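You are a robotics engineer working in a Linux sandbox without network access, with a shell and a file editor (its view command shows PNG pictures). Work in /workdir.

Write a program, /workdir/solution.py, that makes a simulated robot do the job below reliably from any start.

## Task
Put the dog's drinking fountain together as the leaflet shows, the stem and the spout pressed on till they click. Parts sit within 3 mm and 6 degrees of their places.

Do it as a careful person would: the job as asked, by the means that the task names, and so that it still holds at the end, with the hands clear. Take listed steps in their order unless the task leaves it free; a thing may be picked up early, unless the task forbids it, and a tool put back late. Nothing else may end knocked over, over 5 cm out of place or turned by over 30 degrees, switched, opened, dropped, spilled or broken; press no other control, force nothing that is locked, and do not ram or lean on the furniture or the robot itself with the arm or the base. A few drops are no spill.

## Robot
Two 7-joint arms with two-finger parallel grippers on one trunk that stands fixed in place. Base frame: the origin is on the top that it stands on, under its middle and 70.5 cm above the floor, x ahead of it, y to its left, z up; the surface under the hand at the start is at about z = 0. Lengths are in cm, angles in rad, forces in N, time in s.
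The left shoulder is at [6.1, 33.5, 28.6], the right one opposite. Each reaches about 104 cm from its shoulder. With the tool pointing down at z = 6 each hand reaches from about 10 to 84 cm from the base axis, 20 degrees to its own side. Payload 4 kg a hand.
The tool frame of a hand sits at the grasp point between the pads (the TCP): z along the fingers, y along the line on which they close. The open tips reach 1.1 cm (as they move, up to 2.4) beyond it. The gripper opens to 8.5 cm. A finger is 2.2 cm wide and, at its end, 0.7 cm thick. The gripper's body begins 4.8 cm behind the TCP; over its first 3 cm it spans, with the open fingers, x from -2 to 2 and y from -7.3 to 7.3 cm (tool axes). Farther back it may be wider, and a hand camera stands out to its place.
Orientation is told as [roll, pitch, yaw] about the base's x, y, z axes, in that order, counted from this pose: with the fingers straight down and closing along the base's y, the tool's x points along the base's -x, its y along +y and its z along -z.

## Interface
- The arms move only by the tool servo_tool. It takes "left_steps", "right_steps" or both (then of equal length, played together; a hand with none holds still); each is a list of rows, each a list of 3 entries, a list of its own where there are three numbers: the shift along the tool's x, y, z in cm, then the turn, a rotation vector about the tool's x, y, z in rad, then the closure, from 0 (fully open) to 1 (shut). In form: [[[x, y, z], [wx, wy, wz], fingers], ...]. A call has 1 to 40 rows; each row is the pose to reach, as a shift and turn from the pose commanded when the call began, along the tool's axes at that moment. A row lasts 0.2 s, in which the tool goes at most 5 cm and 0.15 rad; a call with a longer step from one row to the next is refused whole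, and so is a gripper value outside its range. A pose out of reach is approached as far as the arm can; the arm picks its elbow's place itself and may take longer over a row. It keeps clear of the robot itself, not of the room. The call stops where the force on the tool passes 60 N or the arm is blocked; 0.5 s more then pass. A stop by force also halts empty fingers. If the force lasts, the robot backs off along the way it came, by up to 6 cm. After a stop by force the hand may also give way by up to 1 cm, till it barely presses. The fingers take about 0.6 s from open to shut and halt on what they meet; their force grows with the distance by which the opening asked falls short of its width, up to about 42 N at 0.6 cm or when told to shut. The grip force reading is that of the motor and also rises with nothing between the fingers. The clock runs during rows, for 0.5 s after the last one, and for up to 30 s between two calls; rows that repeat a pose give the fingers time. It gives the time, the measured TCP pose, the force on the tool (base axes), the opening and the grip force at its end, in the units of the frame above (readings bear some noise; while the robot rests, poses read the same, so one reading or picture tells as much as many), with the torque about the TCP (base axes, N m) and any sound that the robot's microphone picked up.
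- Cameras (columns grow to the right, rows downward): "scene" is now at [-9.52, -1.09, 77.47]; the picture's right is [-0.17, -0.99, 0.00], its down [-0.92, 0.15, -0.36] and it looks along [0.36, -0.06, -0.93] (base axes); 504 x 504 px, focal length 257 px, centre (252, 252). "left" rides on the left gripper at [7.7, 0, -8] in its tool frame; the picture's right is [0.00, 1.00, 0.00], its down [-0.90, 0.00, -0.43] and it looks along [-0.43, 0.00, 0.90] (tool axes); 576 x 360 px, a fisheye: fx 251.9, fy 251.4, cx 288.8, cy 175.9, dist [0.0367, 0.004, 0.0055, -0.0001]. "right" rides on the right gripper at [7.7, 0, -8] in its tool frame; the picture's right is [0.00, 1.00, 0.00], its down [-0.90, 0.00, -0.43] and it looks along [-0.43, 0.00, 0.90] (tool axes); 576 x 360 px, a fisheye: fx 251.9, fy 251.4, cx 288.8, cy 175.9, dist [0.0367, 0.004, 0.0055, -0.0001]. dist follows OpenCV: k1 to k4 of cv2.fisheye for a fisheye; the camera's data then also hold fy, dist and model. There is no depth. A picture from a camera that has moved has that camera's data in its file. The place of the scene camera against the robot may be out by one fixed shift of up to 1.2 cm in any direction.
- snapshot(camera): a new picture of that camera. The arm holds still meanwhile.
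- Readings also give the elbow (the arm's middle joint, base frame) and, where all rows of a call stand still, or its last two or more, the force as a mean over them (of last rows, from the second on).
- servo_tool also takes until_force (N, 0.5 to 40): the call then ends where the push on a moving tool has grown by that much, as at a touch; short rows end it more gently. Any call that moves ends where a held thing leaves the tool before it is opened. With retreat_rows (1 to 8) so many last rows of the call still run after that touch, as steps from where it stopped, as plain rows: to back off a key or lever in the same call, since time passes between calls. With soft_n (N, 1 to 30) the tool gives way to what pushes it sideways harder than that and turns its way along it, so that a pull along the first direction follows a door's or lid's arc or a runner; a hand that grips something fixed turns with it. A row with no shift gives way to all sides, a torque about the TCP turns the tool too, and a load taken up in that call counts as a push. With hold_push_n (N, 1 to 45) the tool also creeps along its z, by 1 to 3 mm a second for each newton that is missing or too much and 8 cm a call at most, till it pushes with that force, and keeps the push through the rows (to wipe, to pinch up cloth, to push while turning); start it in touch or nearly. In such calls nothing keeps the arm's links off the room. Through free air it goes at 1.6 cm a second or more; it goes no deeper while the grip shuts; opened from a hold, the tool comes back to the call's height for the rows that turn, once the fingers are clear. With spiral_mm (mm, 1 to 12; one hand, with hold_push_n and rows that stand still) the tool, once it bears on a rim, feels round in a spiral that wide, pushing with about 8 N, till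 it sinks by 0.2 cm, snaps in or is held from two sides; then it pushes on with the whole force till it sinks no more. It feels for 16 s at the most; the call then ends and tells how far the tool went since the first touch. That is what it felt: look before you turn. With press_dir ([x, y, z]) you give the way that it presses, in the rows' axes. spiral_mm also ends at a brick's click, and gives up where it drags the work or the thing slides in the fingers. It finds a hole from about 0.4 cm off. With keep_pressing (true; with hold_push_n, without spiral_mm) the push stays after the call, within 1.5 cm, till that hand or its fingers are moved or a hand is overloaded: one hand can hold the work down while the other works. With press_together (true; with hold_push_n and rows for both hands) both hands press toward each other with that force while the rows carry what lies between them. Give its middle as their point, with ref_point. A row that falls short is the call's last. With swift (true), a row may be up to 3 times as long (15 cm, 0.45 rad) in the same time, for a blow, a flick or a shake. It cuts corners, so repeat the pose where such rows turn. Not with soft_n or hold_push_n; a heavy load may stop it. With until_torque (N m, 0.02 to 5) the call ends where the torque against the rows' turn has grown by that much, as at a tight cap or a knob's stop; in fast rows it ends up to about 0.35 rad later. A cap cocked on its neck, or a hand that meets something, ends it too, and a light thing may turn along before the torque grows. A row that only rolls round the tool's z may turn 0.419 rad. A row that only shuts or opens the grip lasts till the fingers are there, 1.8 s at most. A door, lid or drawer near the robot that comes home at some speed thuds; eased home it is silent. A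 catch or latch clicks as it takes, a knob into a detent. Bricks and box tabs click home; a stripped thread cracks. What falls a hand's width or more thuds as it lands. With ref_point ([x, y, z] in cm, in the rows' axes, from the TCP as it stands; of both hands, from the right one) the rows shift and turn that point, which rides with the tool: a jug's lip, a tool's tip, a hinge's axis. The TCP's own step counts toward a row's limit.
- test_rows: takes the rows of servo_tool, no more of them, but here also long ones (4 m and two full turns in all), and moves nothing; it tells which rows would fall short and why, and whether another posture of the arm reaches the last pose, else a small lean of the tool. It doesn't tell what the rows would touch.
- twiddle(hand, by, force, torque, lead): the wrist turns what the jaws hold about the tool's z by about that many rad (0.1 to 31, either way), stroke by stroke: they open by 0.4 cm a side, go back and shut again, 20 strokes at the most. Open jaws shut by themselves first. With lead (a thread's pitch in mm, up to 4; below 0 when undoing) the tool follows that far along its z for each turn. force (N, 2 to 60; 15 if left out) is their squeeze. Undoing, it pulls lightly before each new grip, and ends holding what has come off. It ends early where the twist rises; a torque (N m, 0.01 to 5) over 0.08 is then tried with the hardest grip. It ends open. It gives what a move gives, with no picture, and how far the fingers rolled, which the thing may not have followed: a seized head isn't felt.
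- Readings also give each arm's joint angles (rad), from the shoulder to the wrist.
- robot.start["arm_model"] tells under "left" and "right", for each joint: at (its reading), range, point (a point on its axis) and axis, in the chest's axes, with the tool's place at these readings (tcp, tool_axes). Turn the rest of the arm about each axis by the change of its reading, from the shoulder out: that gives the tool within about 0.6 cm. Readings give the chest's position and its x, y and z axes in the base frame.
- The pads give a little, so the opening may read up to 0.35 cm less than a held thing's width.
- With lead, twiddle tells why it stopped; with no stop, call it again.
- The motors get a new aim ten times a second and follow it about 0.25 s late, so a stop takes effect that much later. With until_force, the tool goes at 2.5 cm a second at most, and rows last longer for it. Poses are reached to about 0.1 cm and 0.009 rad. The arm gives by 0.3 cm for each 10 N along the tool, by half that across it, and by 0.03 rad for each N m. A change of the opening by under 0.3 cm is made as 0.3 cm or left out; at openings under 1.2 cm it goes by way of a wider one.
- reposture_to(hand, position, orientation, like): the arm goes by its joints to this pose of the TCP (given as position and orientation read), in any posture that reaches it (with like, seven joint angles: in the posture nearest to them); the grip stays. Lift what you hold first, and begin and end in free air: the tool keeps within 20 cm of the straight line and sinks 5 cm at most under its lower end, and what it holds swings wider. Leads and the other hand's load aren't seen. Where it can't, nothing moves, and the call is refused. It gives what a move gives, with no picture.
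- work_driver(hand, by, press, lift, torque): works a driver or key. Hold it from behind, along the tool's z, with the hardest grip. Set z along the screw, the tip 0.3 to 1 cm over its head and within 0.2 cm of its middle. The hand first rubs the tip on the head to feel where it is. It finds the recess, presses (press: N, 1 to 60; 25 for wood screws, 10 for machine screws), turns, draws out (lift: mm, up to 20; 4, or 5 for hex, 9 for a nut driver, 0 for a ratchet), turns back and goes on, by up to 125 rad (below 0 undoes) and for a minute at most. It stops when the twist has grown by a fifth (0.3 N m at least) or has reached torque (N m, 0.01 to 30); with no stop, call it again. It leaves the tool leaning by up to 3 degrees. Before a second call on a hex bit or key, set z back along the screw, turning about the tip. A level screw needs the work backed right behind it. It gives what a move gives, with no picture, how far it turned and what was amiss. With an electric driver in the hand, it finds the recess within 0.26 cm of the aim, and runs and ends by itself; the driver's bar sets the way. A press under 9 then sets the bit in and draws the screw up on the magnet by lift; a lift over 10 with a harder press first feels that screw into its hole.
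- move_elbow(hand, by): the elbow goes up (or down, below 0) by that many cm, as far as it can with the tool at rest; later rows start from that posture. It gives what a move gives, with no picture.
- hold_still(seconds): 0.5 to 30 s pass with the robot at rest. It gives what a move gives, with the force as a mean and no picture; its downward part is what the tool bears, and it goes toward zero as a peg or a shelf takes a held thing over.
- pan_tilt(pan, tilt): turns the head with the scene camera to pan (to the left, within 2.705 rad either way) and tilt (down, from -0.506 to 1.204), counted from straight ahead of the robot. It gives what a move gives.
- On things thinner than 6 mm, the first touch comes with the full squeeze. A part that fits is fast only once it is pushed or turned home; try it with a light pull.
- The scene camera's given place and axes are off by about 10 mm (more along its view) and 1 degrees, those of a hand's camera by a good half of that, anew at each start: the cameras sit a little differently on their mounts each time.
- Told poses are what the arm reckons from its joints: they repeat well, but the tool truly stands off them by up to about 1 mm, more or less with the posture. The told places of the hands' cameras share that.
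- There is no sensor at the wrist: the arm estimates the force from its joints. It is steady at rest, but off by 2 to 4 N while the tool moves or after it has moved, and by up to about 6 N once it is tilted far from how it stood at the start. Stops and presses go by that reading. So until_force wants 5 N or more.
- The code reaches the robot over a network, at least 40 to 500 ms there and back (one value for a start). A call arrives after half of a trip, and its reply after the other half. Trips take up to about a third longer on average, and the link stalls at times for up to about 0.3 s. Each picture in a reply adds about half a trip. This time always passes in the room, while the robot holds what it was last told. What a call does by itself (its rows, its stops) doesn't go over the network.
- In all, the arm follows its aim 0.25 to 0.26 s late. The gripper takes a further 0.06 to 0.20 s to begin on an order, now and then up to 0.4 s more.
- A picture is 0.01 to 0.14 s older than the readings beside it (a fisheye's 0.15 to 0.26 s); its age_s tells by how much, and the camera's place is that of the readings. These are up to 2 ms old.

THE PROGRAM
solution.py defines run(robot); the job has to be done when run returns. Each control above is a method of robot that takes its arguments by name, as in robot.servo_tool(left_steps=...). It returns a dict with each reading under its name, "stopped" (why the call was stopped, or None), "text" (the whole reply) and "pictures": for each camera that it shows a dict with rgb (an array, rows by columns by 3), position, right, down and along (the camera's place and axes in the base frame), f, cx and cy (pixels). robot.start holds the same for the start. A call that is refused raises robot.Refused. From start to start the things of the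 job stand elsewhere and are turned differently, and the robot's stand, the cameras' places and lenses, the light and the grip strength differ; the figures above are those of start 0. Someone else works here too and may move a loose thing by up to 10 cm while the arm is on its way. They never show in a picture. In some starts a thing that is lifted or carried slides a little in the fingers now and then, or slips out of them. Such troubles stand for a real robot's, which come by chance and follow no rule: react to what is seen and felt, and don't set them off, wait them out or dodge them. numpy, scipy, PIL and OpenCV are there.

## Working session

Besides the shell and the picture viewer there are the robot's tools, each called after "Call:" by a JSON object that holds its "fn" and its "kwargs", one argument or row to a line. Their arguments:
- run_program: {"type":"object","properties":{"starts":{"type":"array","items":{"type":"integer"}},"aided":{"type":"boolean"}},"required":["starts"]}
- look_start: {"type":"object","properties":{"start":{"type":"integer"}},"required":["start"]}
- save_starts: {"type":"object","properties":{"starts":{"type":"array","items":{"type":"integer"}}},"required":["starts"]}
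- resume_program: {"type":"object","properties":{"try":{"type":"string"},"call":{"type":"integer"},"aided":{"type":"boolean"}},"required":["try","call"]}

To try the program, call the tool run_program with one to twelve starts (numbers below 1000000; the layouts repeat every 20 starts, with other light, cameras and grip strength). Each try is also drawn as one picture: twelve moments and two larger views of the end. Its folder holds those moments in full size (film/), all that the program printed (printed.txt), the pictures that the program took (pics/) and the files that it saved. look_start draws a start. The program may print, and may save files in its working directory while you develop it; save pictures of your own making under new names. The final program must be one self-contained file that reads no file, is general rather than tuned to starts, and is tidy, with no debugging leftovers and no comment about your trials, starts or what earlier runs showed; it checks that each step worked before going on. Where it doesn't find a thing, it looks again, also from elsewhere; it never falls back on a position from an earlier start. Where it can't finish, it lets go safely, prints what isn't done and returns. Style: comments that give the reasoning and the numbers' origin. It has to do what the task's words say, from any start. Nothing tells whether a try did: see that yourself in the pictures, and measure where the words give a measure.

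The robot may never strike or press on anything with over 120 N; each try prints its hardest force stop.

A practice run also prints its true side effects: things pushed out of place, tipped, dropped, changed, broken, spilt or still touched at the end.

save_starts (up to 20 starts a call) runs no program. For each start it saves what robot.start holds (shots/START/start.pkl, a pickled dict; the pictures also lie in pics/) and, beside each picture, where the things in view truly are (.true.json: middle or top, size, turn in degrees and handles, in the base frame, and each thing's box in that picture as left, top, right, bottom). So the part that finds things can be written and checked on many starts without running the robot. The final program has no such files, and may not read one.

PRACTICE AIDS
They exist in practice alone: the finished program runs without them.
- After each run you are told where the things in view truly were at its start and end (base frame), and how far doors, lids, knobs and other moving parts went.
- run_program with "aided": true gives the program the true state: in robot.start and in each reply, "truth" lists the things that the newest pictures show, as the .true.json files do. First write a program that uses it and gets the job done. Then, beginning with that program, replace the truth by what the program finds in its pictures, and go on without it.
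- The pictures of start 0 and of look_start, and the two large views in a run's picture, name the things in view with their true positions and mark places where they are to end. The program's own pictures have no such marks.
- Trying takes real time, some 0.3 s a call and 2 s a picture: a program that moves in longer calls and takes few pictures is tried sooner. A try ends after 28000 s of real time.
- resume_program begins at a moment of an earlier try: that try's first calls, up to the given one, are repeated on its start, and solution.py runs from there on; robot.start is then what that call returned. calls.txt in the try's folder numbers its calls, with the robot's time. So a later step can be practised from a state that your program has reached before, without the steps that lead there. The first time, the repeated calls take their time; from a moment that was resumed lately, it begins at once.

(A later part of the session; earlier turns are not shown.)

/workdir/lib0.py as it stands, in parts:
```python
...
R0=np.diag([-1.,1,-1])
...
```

View /workdir/v/a.png

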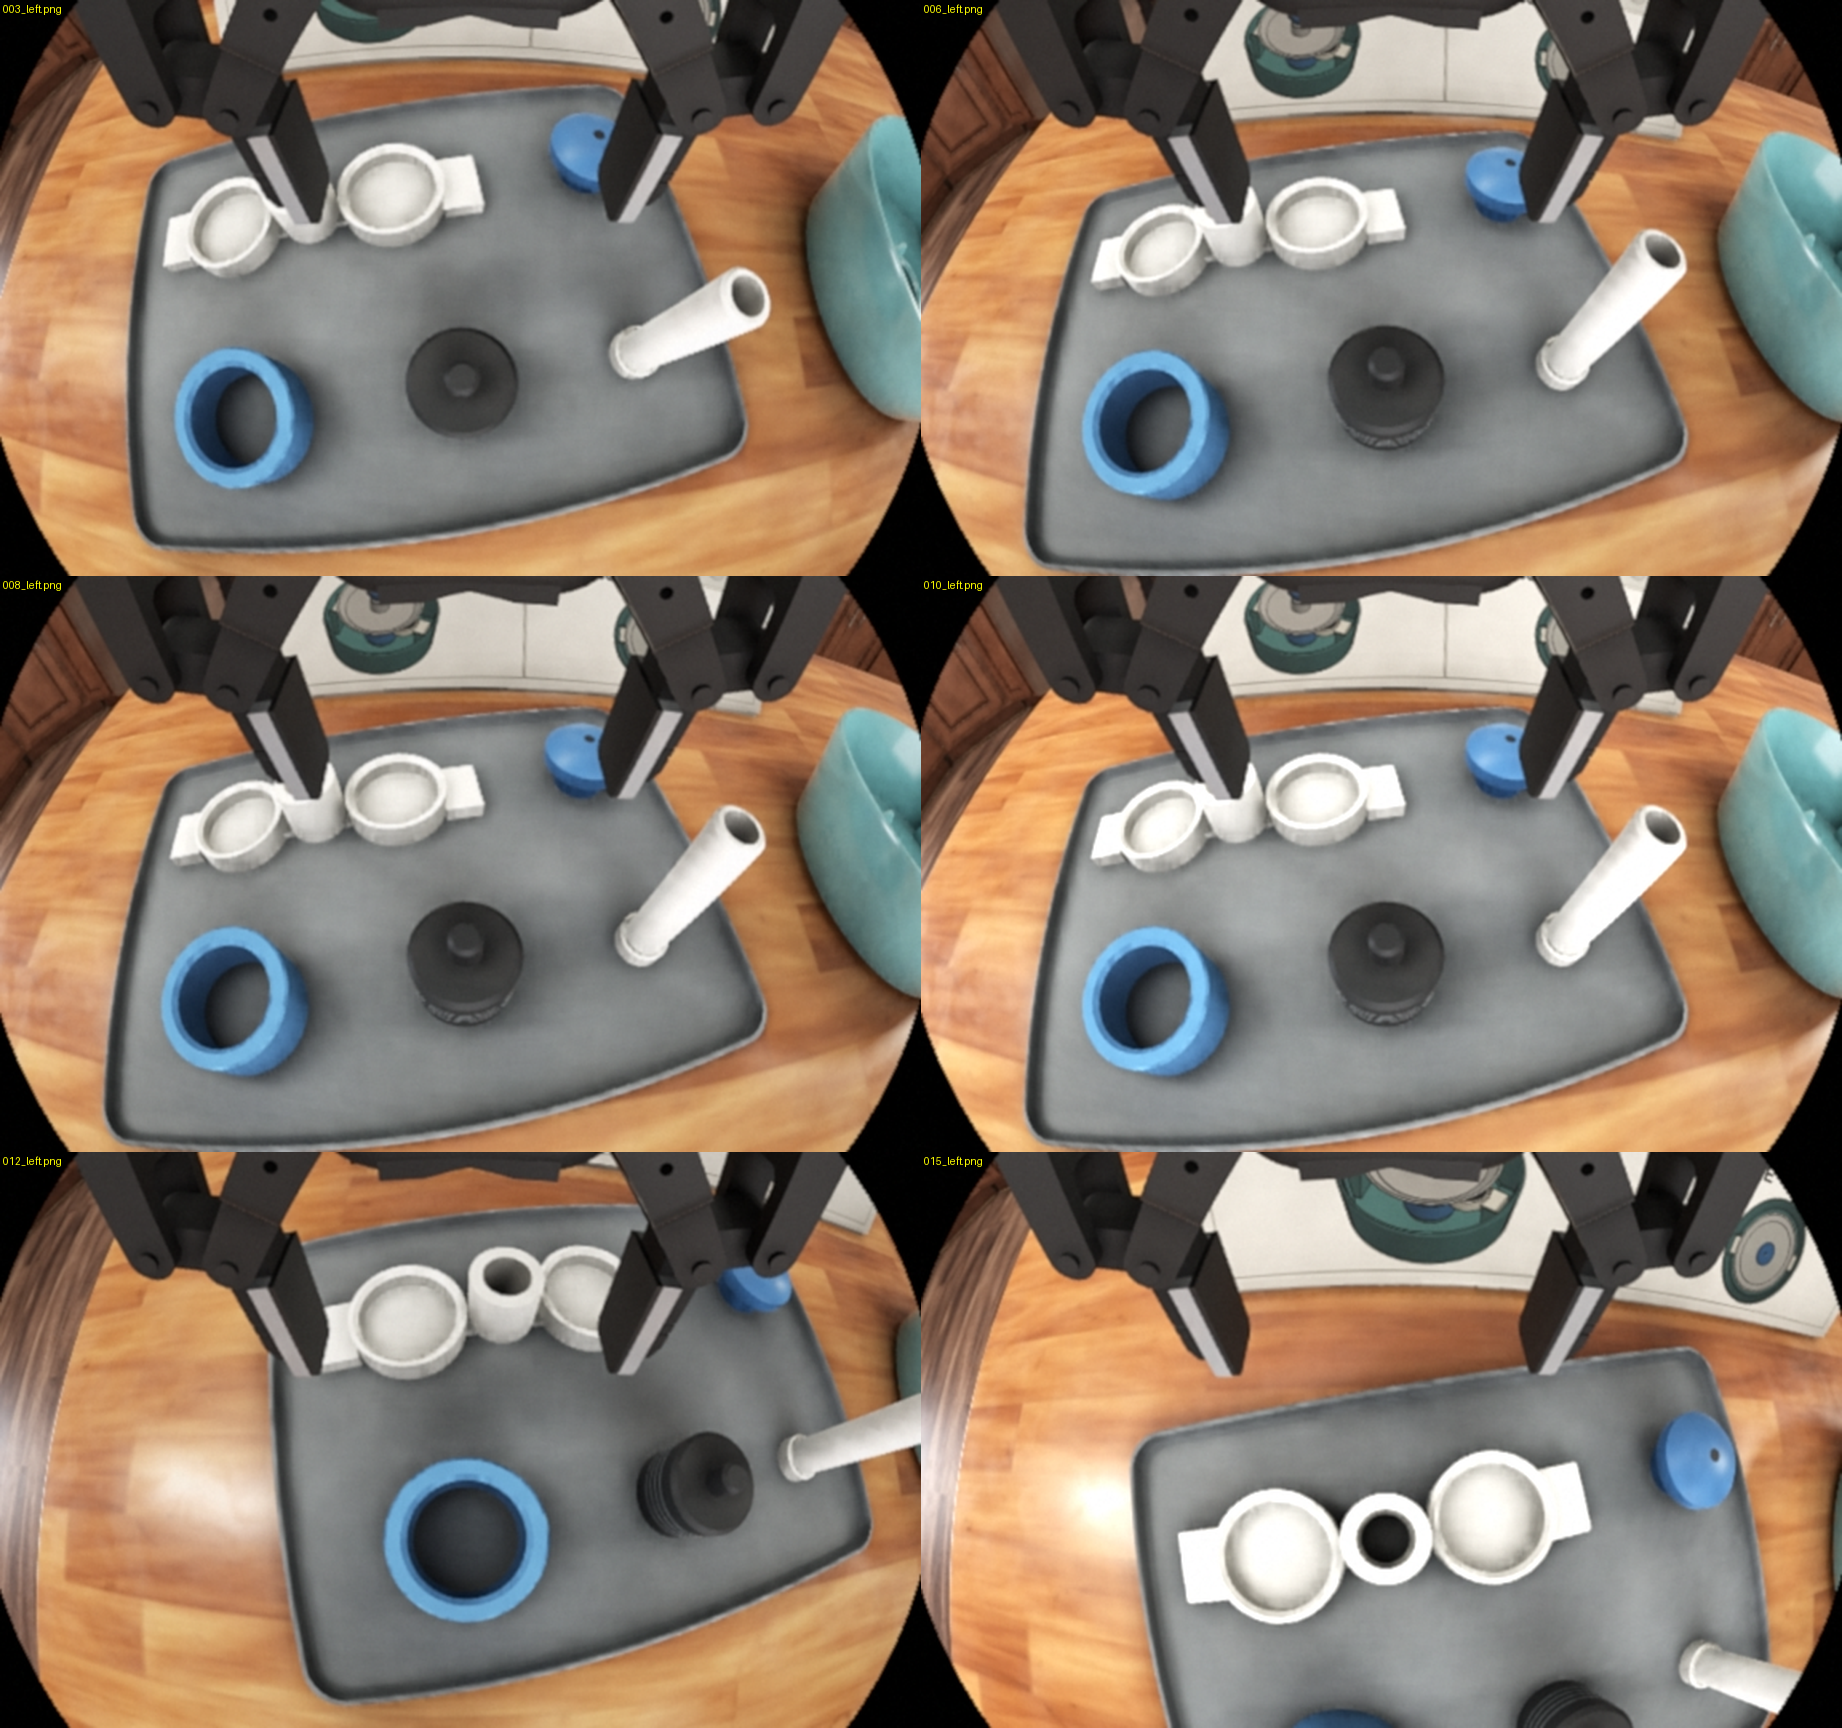

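View /workdir/v/b.png

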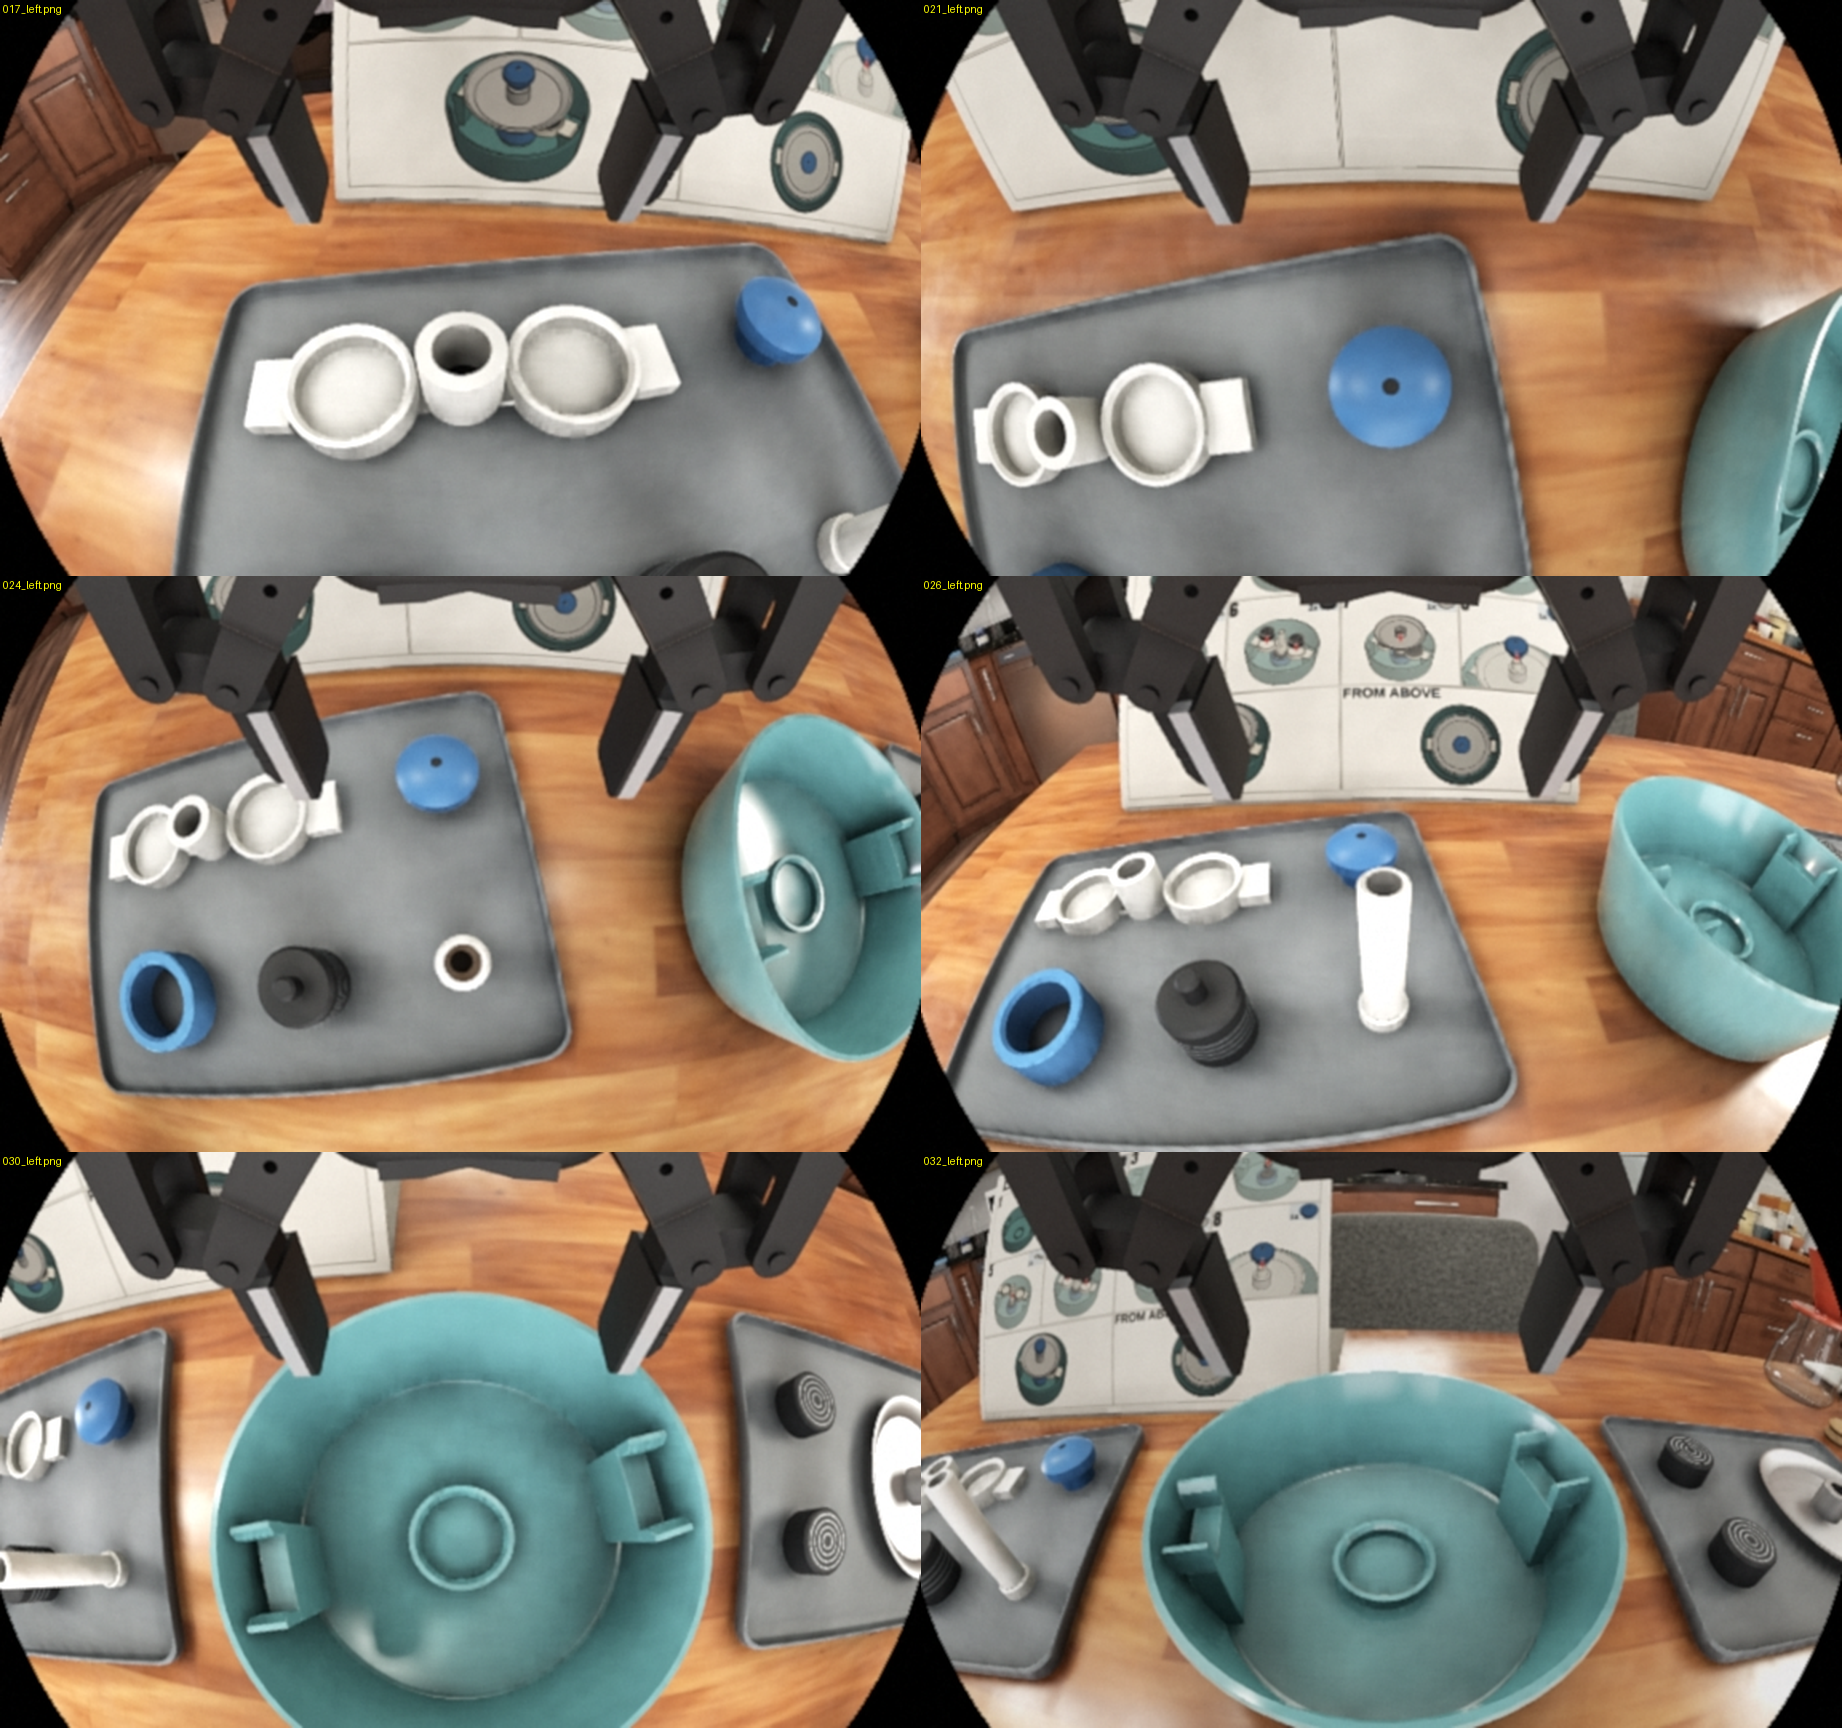

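View /workdir/v/c.png

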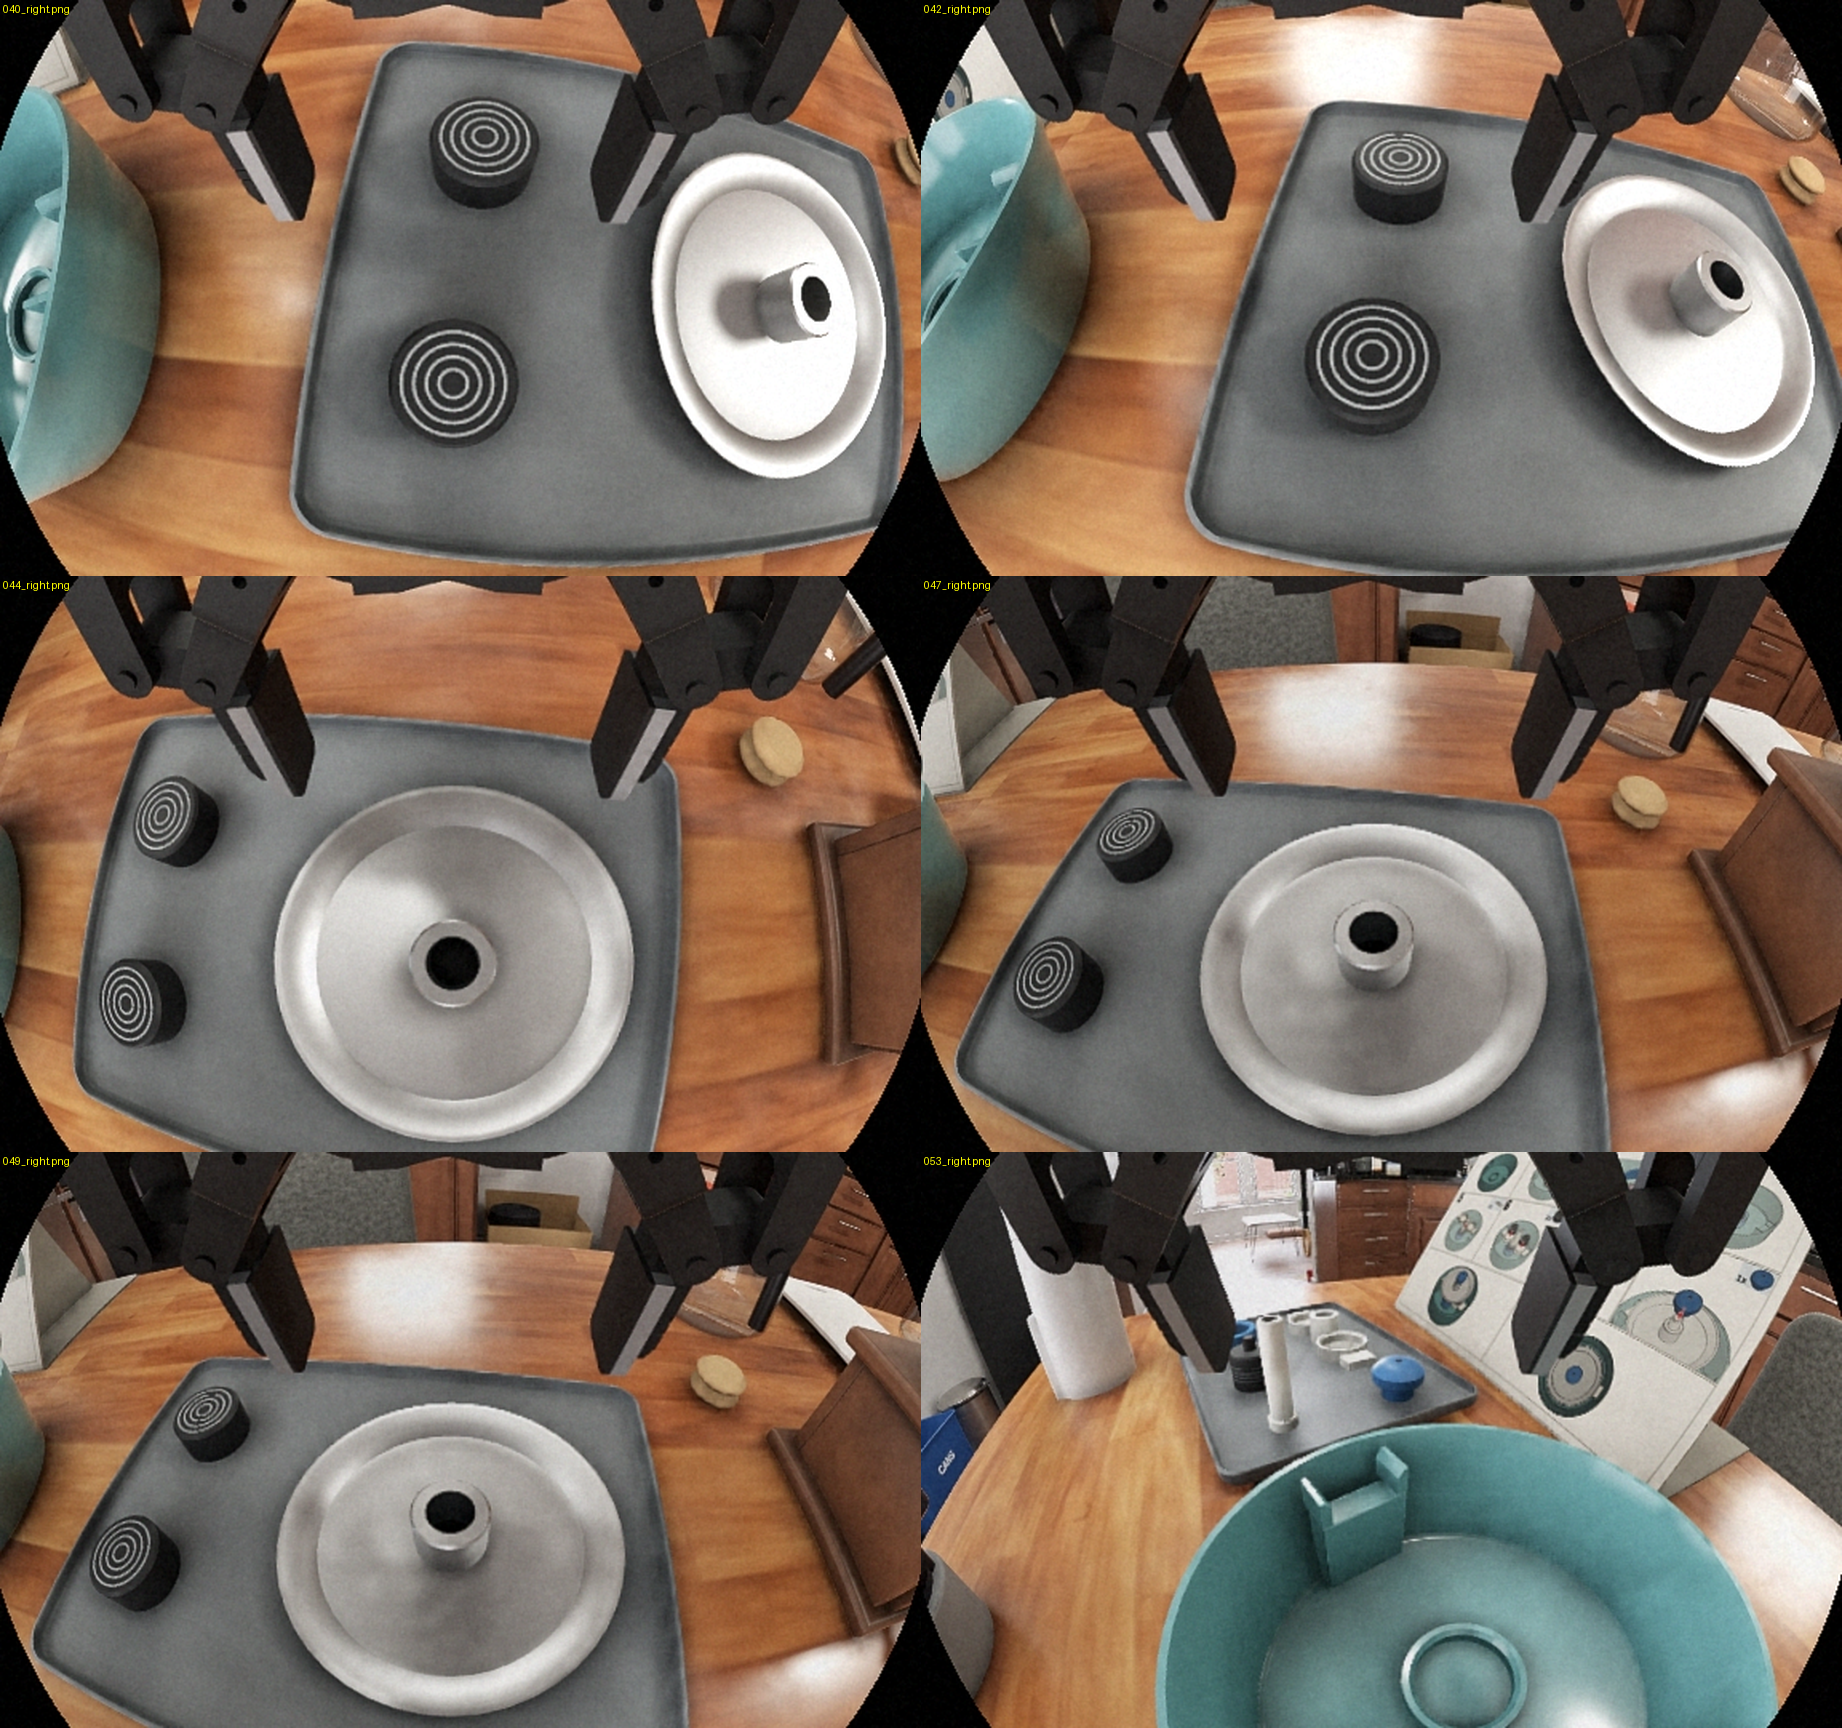

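```bash
cd /workdir; cat > vis0.py <<'EOF'
import numpy as np, json, cv2
from PIL import Image
from scipy.spatial.transform import Rotation as Rot
def load(path):
    path=path.replace('.png','')
    d=json.load(open(path+'.json')); d={k:(np.array(v) if isinstance(v,list) else v) for k,v in d.items()}
    d['rgb']=np.array(Image.open(path+'.png').convert('RGB')); return d
EOF
python3 -c "
from PIL import Image
ims=[]
for f in ['runs/003_start0/pics/044_right.png','runs/003_start0/pics/021_left.png','shots/5/pics/000_right.png','shots/10/pics/000_right.png']:
    im=Image.open(f)
    ims.append(im.crop((125,205,235,325)).resize((440,480),Image.BICUBIC))
    ims.append(im.crop((350,205,460,325)).resize((440,480),Image.BICUBIC))
W=Image.new('RGB',(440*4,960))
for k,i in enumerate(ims): W.paste(i.point(lambda v:255*(v/255)**0.7),((k%4)*440,(k//4)*480))
W.save('v/a.png')
"
```

```text
(no output)
```

View /workdir/v/a.png

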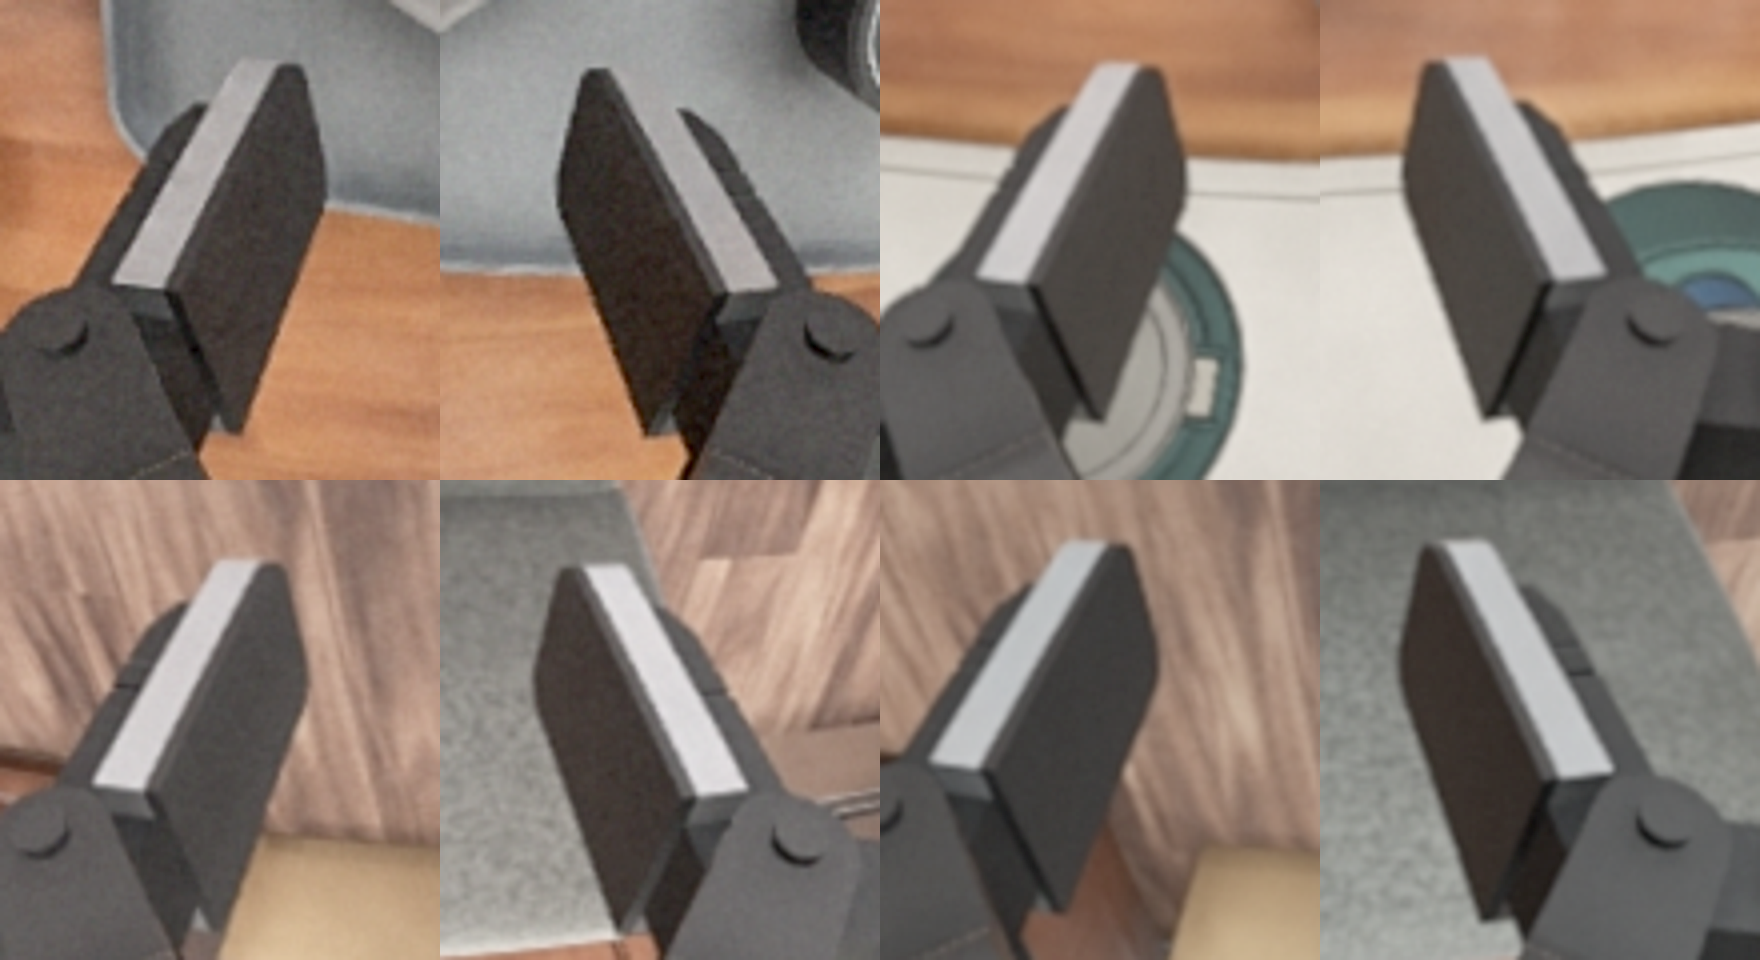

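```bash
cd /workdir; cat >> vis0.py <<'EOF'
from scipy.optimize import least_squares
from scipy import ndimage as ndi
CAM_P=np.array([7.7,0,-8.0])
class View:
    def __init__(s,pic,corr=None):
        s.pic=pic; s.rgb=pic['rgb']
        M=np.column_stack([pic['right'],pic['down'],pic['along']]); u,_,vt=np.linalg.svd(M)
        s.R0=u@vt; s.C0=np.array(pic['position'],float)
        s.f=np.array([pic['f'],pic.get('fy',pic['f'])]); s.c=np.array([pic['cx'],pic['cy']]); s.k=pic.get('dist')
        s.set(np.zeros(6) if corr is None else corr)
        s.img=cv2.GaussianBlur(s.rgb.astype(np.float32),(0,0),0.6)
    def set(s,c):
        s.R=s.R0@Rot.from_rotvec(c[:3]).as_matrix(); s.C=s.C0+s.R0@c[3:6]
    def proj(s,P):
        q=(np.asarray(P,float)-s.C)@s.R
        if s.k is None: return q[...,:2]/q[...,2:]*s.f+s.c
        r=np.hypot(q[...,0],q[...,1])+1e-9; t=np.arctan2(r,q[...,2]); t2=t*t; k=s.k
        return q[...,:2]*(t*(1+t2*(k[0]+t2*(k[1]+t2*(k[2]+t2*k[3]))))/r)[...,None]*s.f+s.c
    def ray(s,uv):
        m=(np.asarray(uv,float)-s.c)/s.f; d=np.hypot(m[...,0],m[...,1])+1e-9; t=d.copy(); k=s.k
        for _ in range(12):
            t2=t*t; t=d/(1+t2*(k[0]+t2*(k[1]+t2*(k[2]+t2*k[3]))))
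        return np.concatenate([m*(np.sin(t)/d)[...,None],np.cos(t)[...,None]],-1)@s.R.T
    def at(s,uv,z):
        d=s.ray(uv); return s.C+d*((z-s.C[2])/d[...,2])[...,None]
    def sample(s,uv):
        return cv2.remap(s.img,uv[...,0].astype(np.float32),uv[...,1].astype(np.float32),cv2.INTER_CUBIC,borderMode=cv2.BORDER_REPLICATE)
def edges(v,uv,n,w):
    t=np.arange(-w-1,w+1.01,0.25)
    S=v.sample(uv[:,None]+n[:,None]*t[None,:,None])
    G=np.linalg.norm(S[:,4:]-S[:,:-4],axis=2); tt=t[2:-2]
    G=ndi.gaussian_filter1d(G,1.5,axis=1)
    i=np.argmax((G*np.exp(-0.5*(tt/w)**2))[:,2:-2],1)+2; a=np.arange(len(uv))
    for _ in range(6):
        i=np.clip(i+(G[a,i+1]>G[a,i])*1-(G[a,i-1]>G[a,i])*1,1,len(tt)-2)
    den=G[a,i-1]-2*G[a,i]+G[a,i+1]
    o=tt[i]+0.25*np.clip(0.5*(G[a,i-1]-G[a,i+1])/np.minimum(den,-1e-6),-1,1)
    return o,G[a,i]*(abs(o)<w)
EOF
cat > geo1.py <<'EOF'
from vis0 import *
import glob
P='runs/003_start0/pics/'
def crop(name,c,half,out,z=8,corr=None,gam=1.0):
    v=View(load(P+name),corr); uv=v.proj(np.array(c,float)); x,y=uv.round().astype(int)
    im=Image.fromarray(v.rgb).crop((x-half,y-half,x+half,y+half)).resize((440,440),Image.BICUBIC).rotate(180).point(lambda a:255*(a/255)**gam)
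    out.append(im)
o=[]
crop('012_left',[23.7,22.6,2.7],50,o,gam=0.6)
crop('026_left',[23.7,22.6,2.7],50,o,gam=0.6)
crop('026_left',[25.1,14.7,4.7],60,o,gam=2.5)
crop('017_left',[32.3,30.2,1.9],50,o,gam=2.5)
crop('053_right',[35,16,2],30,o)
crop('017_left',[35,16,2],45,o)
crop('053_right',[26.3,1,4],55,o)
crop('032_left',[29.9,-15.5,4],55,o)
crop('030_left',[28.1,-7.3,0.5],45,o)
crop('021_left',[33.3,24.7,1],65,o,gam=2.5)
crop('042_right',[29.1,-44.3,2],50,o,gam=1.5)
crop('049_right',[29.1,-44.3,2],40,o,gam=1.5)
W=Image.new('RGB',(440*4,440*3))
for k,i in enumerate(o): W.paste(i,((k%4)*440,(k//4)*440))
W.save('v/a.png')
EOF
python3 geo1.py
```

```text
(no output)
```

View /workdir/v/a.png

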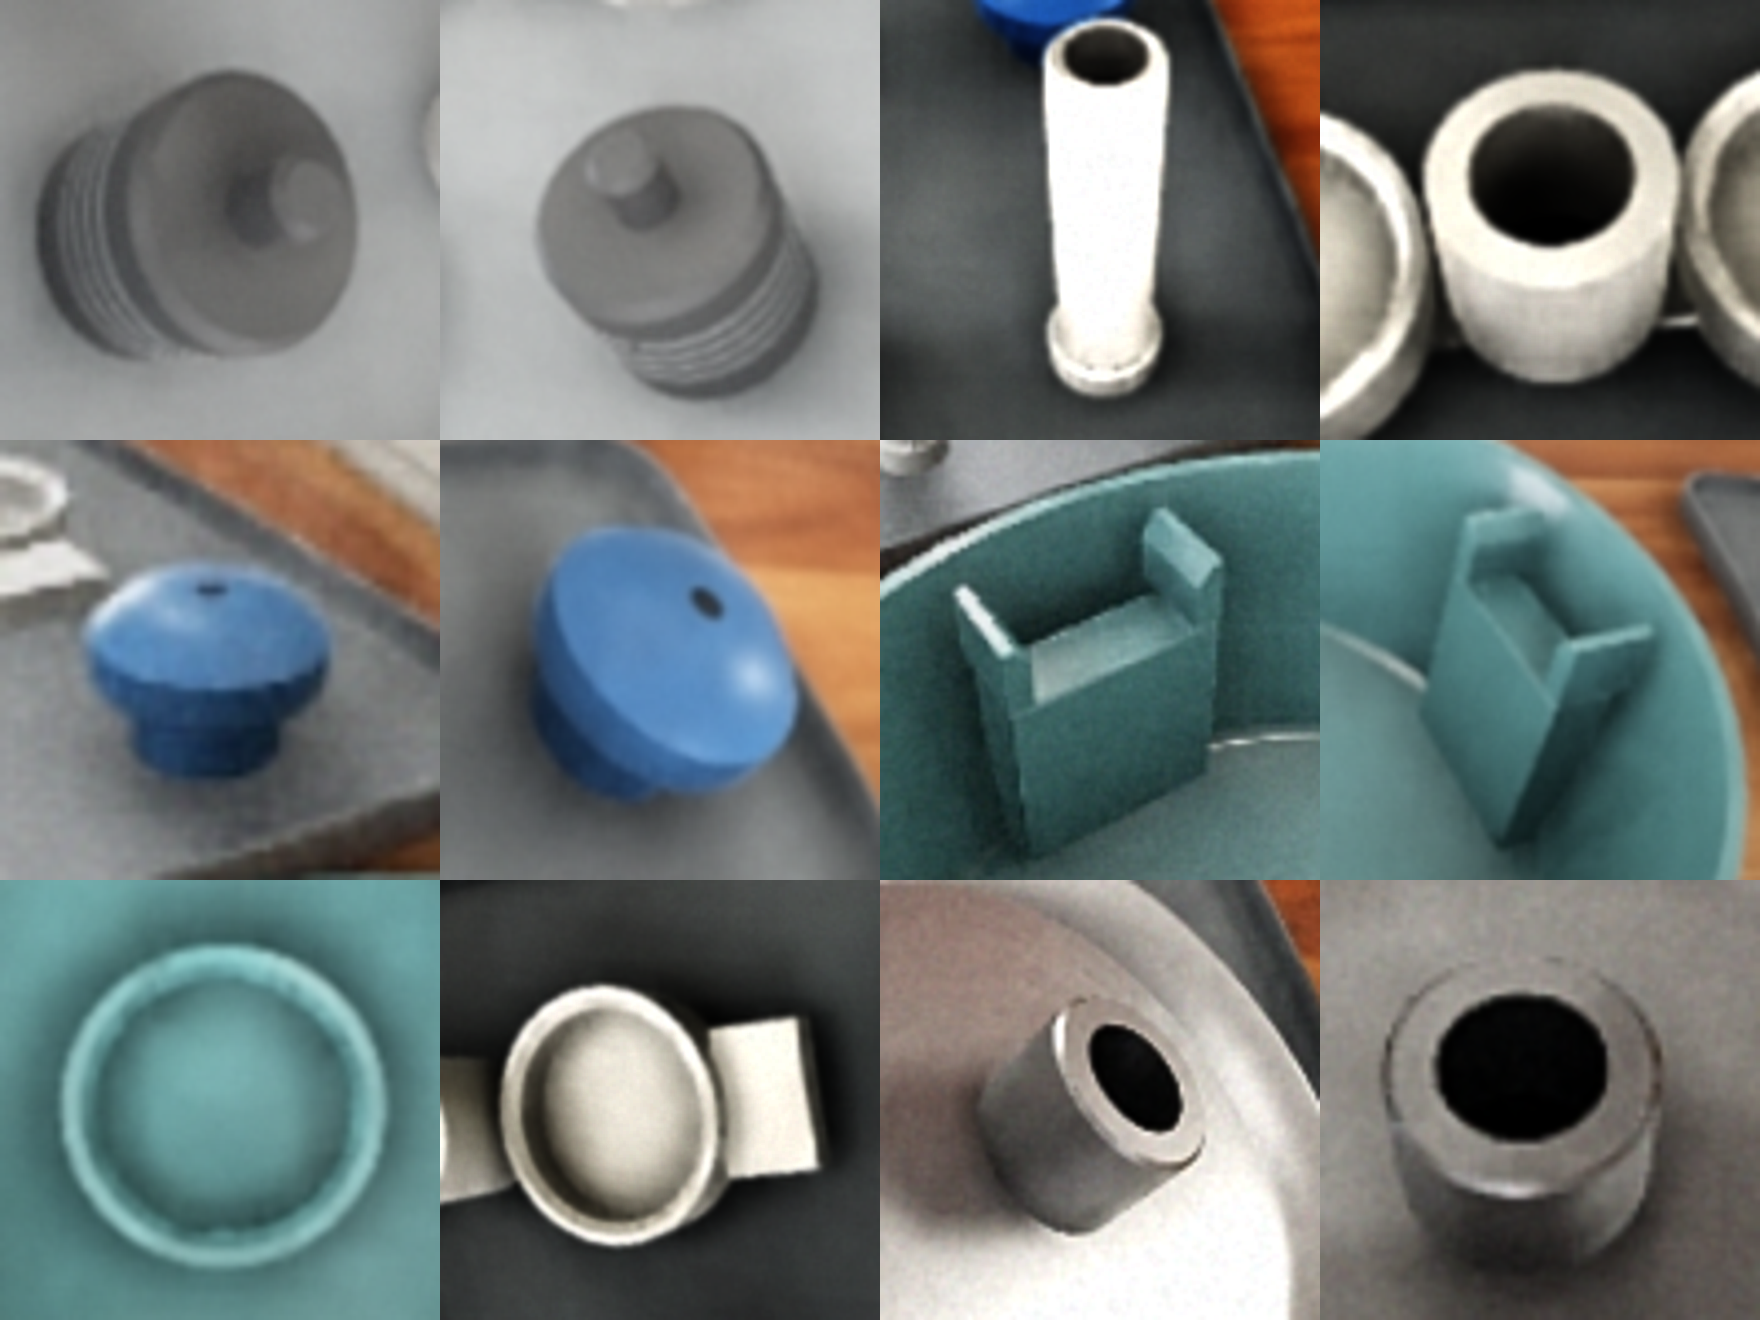

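```bash
cd /workdir; cat > geo2.py <<'EOF'
from vis0 import *
import glob,sys,pickle
P='runs/003_start0/pics/'
# camera axes in the tool frame
a=np.arcsin(0.432)
def tool_of(v):
    A=np.array([[0,-np.cos(a),-np.sin(a)],[1,0,0],[0,-np.sin(a),np.cos(a)]])
    R=v.R0@A.T; return v.C0-R@CAM_P,R
def strip(g,w=8.53):
    x,yi,yo,zt,zb=g; pts=[];tan=[]
    for s in (1,-1):
        for z in np.linspace(zb+0.2,zt-0.3,14): pts.append([x,s*(w/2+yi),z]);tan.append([0,0,1])
        for z in np.linspace(zb+0.2,zt-1.5,10): pts.append([x,s*(w/2+yo),z]);tan.append([0,0,1])
        for y in np.linspace(yi+0.13,yo-0.13,4):
            pts.append([x,s*(w/2+y),zb]);tan.append([0,1,0])
            pts.append([x,s*(w/2+y),zt]);tan.append([0,1,0])
    return np.array(pts),np.array(tan,float)
def normals(v,Pw,T):
    uv=v.proj(Pw); d=v.proj(Pw+0.01*T)-uv; d/=np.linalg.norm(d,axis=1)[:,None]+1e-12
    return uv,np.stack([d[:,1],-d[:,0]],1)
def draw(v,uvs,name,z=3):
    im=cv2.resize(v.rgb,None,fx=z,fy=z,interpolation=cv2.INTER_CUBIC)
    for u in uvs: cv2.circle(im,(int((u[0]+.5)*z),int((u[1]+.5)*z)),1,(255,0,0),-1)
    Image.fromarray(im).save(name)
if __name__=='__main__':
    import pickle
    for s in range(0,20,4):
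        d=pickle.load(open(f'shots/{s}/start.pkl','rb'))
        for h in ('left','right'):
            v=View(d['pictures'][h]); R=Rot.from_euler('xyz',d[h+'_orientation']).as_matrix()@np.diag([-1.,1,-1])
            print(np.round(R.T@(v.C0-d[h+'_position']),3),np.round(R.T@v.R0[:,2],4),np.round(R.T@v.R0[:,0],4))
    # back-project strip corners of run 3 left (read off the zoom)
    v=View(load(P+'021_left')); p,R=tool_of(v)
    for uv in [(125+(1105-880)/4,205+62/4),(125+(1140-880)/4,205+62/4),(125+(977-880)/4,205+276/4),(125+(1030-880)/4,205+281/4),(350+(1445-1320)/4,205+57/4),(350+(1484-1320)/4,205+57/4),(350+(1552-1320)/4,205+279/4),(350+(1607-1320)/4,205+273/4)]:
        d=R.T@v.ray(np.array(uv)-0.5); print(np.round(CAM_P+d*(1.1-7.7)/d[0],2))
EOF
python3 geo2.py
```

```text
[ 7.666  0.045 -7.915] [-4.317e-01  3.000e-04  9.020e-01] [ 1.e-04  1.e+00 -3.e-04]
[ 7.624 -0.12  -8.015] [-0.4316  0.0012  0.9021] [-1.0e-04  1.0e+00 -1.4e-03]
[ 7.67e+00 -6.00e-03 -7.97e+00] [-0.4302  0.001   0.9027] [-9.0e-04  1.0e+00 -1.6e-03]
[ 7.754 -0.1   -7.986] [-0.4298  0.      0.9029] [-6.e-04  1.e+00 -3.e-04]
[ 7.73 -0.04 -7.93] [-4.302e-01 -9.000e-04  9.027e-01] [-7.e-04  1.e+00  6.e-04]
[ 7.782  0.07  -7.978] [-4.301e-01 -7.000e-04  9.028e-01] [-6.e-04  1.e+00  6.e-04]
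[ 7.73  0.03 -7.92] [-4.310e-01  7.000e-04  9.023e-01] [ 0.0014  1.     -0.    ]
[ 7.56   0.059 -7.98 ] [-4.316e-01  5.000e-04  9.021e-01] [1.5e-03 1.0e+00 2.0e-04]
[ 7.73e+00 -1.00e-03 -7.96e+00] [-4.285e-01 -7.000e-04  9.035e-01] [0.0011 1.     0.0014]
[ 7.604  0.15  -8.005] [-0.4284 -0.0022  0.9036] [4.0e-04 1.0e+00 2.7e-03]
[ 1.1  -5.03  1.01]
[ 1.1  -4.59  1.05]
[ 1.1  -5.08 -2.43]
[ 1.1  -4.53 -2.41]
[1.1  4.27 1.17]
[1.1  4.75 1.14]
[ 1.1   4.22 -2.34]
[ 1.1   4.79 -2.35]
```

```bash
cd /workdir; cat > t1.py <<'EOF'
from geo2 import *
import re
L=[l for l in open('runs/003_start0/printed.txt')]
rd=[]
for i,l in enumerate(L):
    if l.startswith('look'):
        m=re.search(r' at (\[.*?\]) (\[.*?\])',L[i+1]); rd.append((eval(m[1]),eval(m[2])))
for f,(p,o) in zip(sorted(glob.glob(P+'*.png'))[3:],rd):
    v=View(load(f)); R=Rot.from_euler('xyz',o).as_matrix()@np.diag([-1.,1,-1])
    print(f[-13:],np.round(R.T@(v.C0-p),3),np.round(R.T@v.R0[:,2],4),np.round(R.T@v.R0[:,0],4),v.pic['age_s'])
EOF
python3 t1.py
```

```text
/003_left.png [ 7.621  0.1   -8.029] [-0.4312  0.0033  0.9022] [-1.0e-04  1.0e+00 -3.7e-03] 0.214
/006_left.png [ 7.645  0.013 -7.928] [-0.432   0.0019  0.9019] [ 3.0e-04  1.0e+00 -1.9e-03] 0.2
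/008_left.png [ 7.646e+00  3.000e-03 -7.918e+00] [-0.4321  0.0018  0.9018] [ 2.0e-04  1.0e+00 -1.9e-03] 0.227
/010_left.png [ 7.645e+00  3.000e-03 -7.928e+00] [-0.4321  0.0018  0.9018] [ 2.0e-04  1.0e+00 -1.9e-03] 0.222
/012_left.png [ 7.648 -0.02  -7.942] [-0.4316  0.0047  0.9021] [ 7.0e-04  1.0e+00 -4.9e-03] 0.214
/015_left.png [ 7.728  0.032 -7.917] [-0.4341  0.002   0.9009] [ 9.0e-04  1.0e+00 -1.8e-03] 0.209
/017_left.png [ 7.649  0.043 -7.894] [-0.4312  0.0023  0.9023] [ 4.0e-04  1.0e+00 -2.4e-03] 0.203
/021_left.png [ 7.658  0.027 -7.911] [-0.43    0.0011  0.9028] [-8.0e-04  1.0e+00 -1.6e-03] 0.221
/024_left.png [ 7.658  0.045 -7.923] [-0.4313  0.0013  0.9022] [-4.0e-04  1.0e+00 -1.7e-03] 0.207
/026_left.png [ 7.702  0.03  -7.892] [-0.4319  0.0012  0.9019] [-3.0e-04  1.0e+00 -1.5e-03] 0.205
/030_left.png [ 7.631  0.129 -7.877] [-4.315e-01  1.000e-04  9.021e-01] [2.1e-03 1.0e+00 9.0e-04] 0.227
/032_left.png [ 7.692  0.02  -7.959] [-4.314e-01 -4.000e-04  9.021e-01] [-0.001  1.    -0.   ] 0.23
/035_left.png [ 7.722  0.025 -7.942] [-0.4301  0.0021  0.9028] [ 0.0015  1.     -0.0016] 0.214
040_right.png [ 7.664 -0.096 -7.992] [-0.4335  0.0016  0.9011] [ 1.7e-03  1.0e+00 -9.0e-04] 0.242
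042_right.png [ 7.611 -0.125 -8.   ] [-4.303e-01  9.000e-04  9.027e-01] [-4.0e-04  1.0e+00 -1.2e-03] 0.237
044_right.png [ 7.677 -0.031 -8.002] [-0.4316 -0.0043  0.9021] [-7.0e-04  1.0e+00  4.4e-03] 0.248
047_right.png [ 7.59  -0.155 -7.999] [-0.4305  0.0016  0.9026] [ 0.      1.     -0.0018] 0.242
049_right.png [ 7.666 -0.107 -7.983] [-4.313e-01 -3.000e-04  9.022e-01] [5.e-04 1.e+00 5.e-04] 0.219
053_right.png [ 7.789 -0.057 -8.043] [-0.4313 -0.0022  0.9022] [-0.0021  1.      0.0014] 0.223
```

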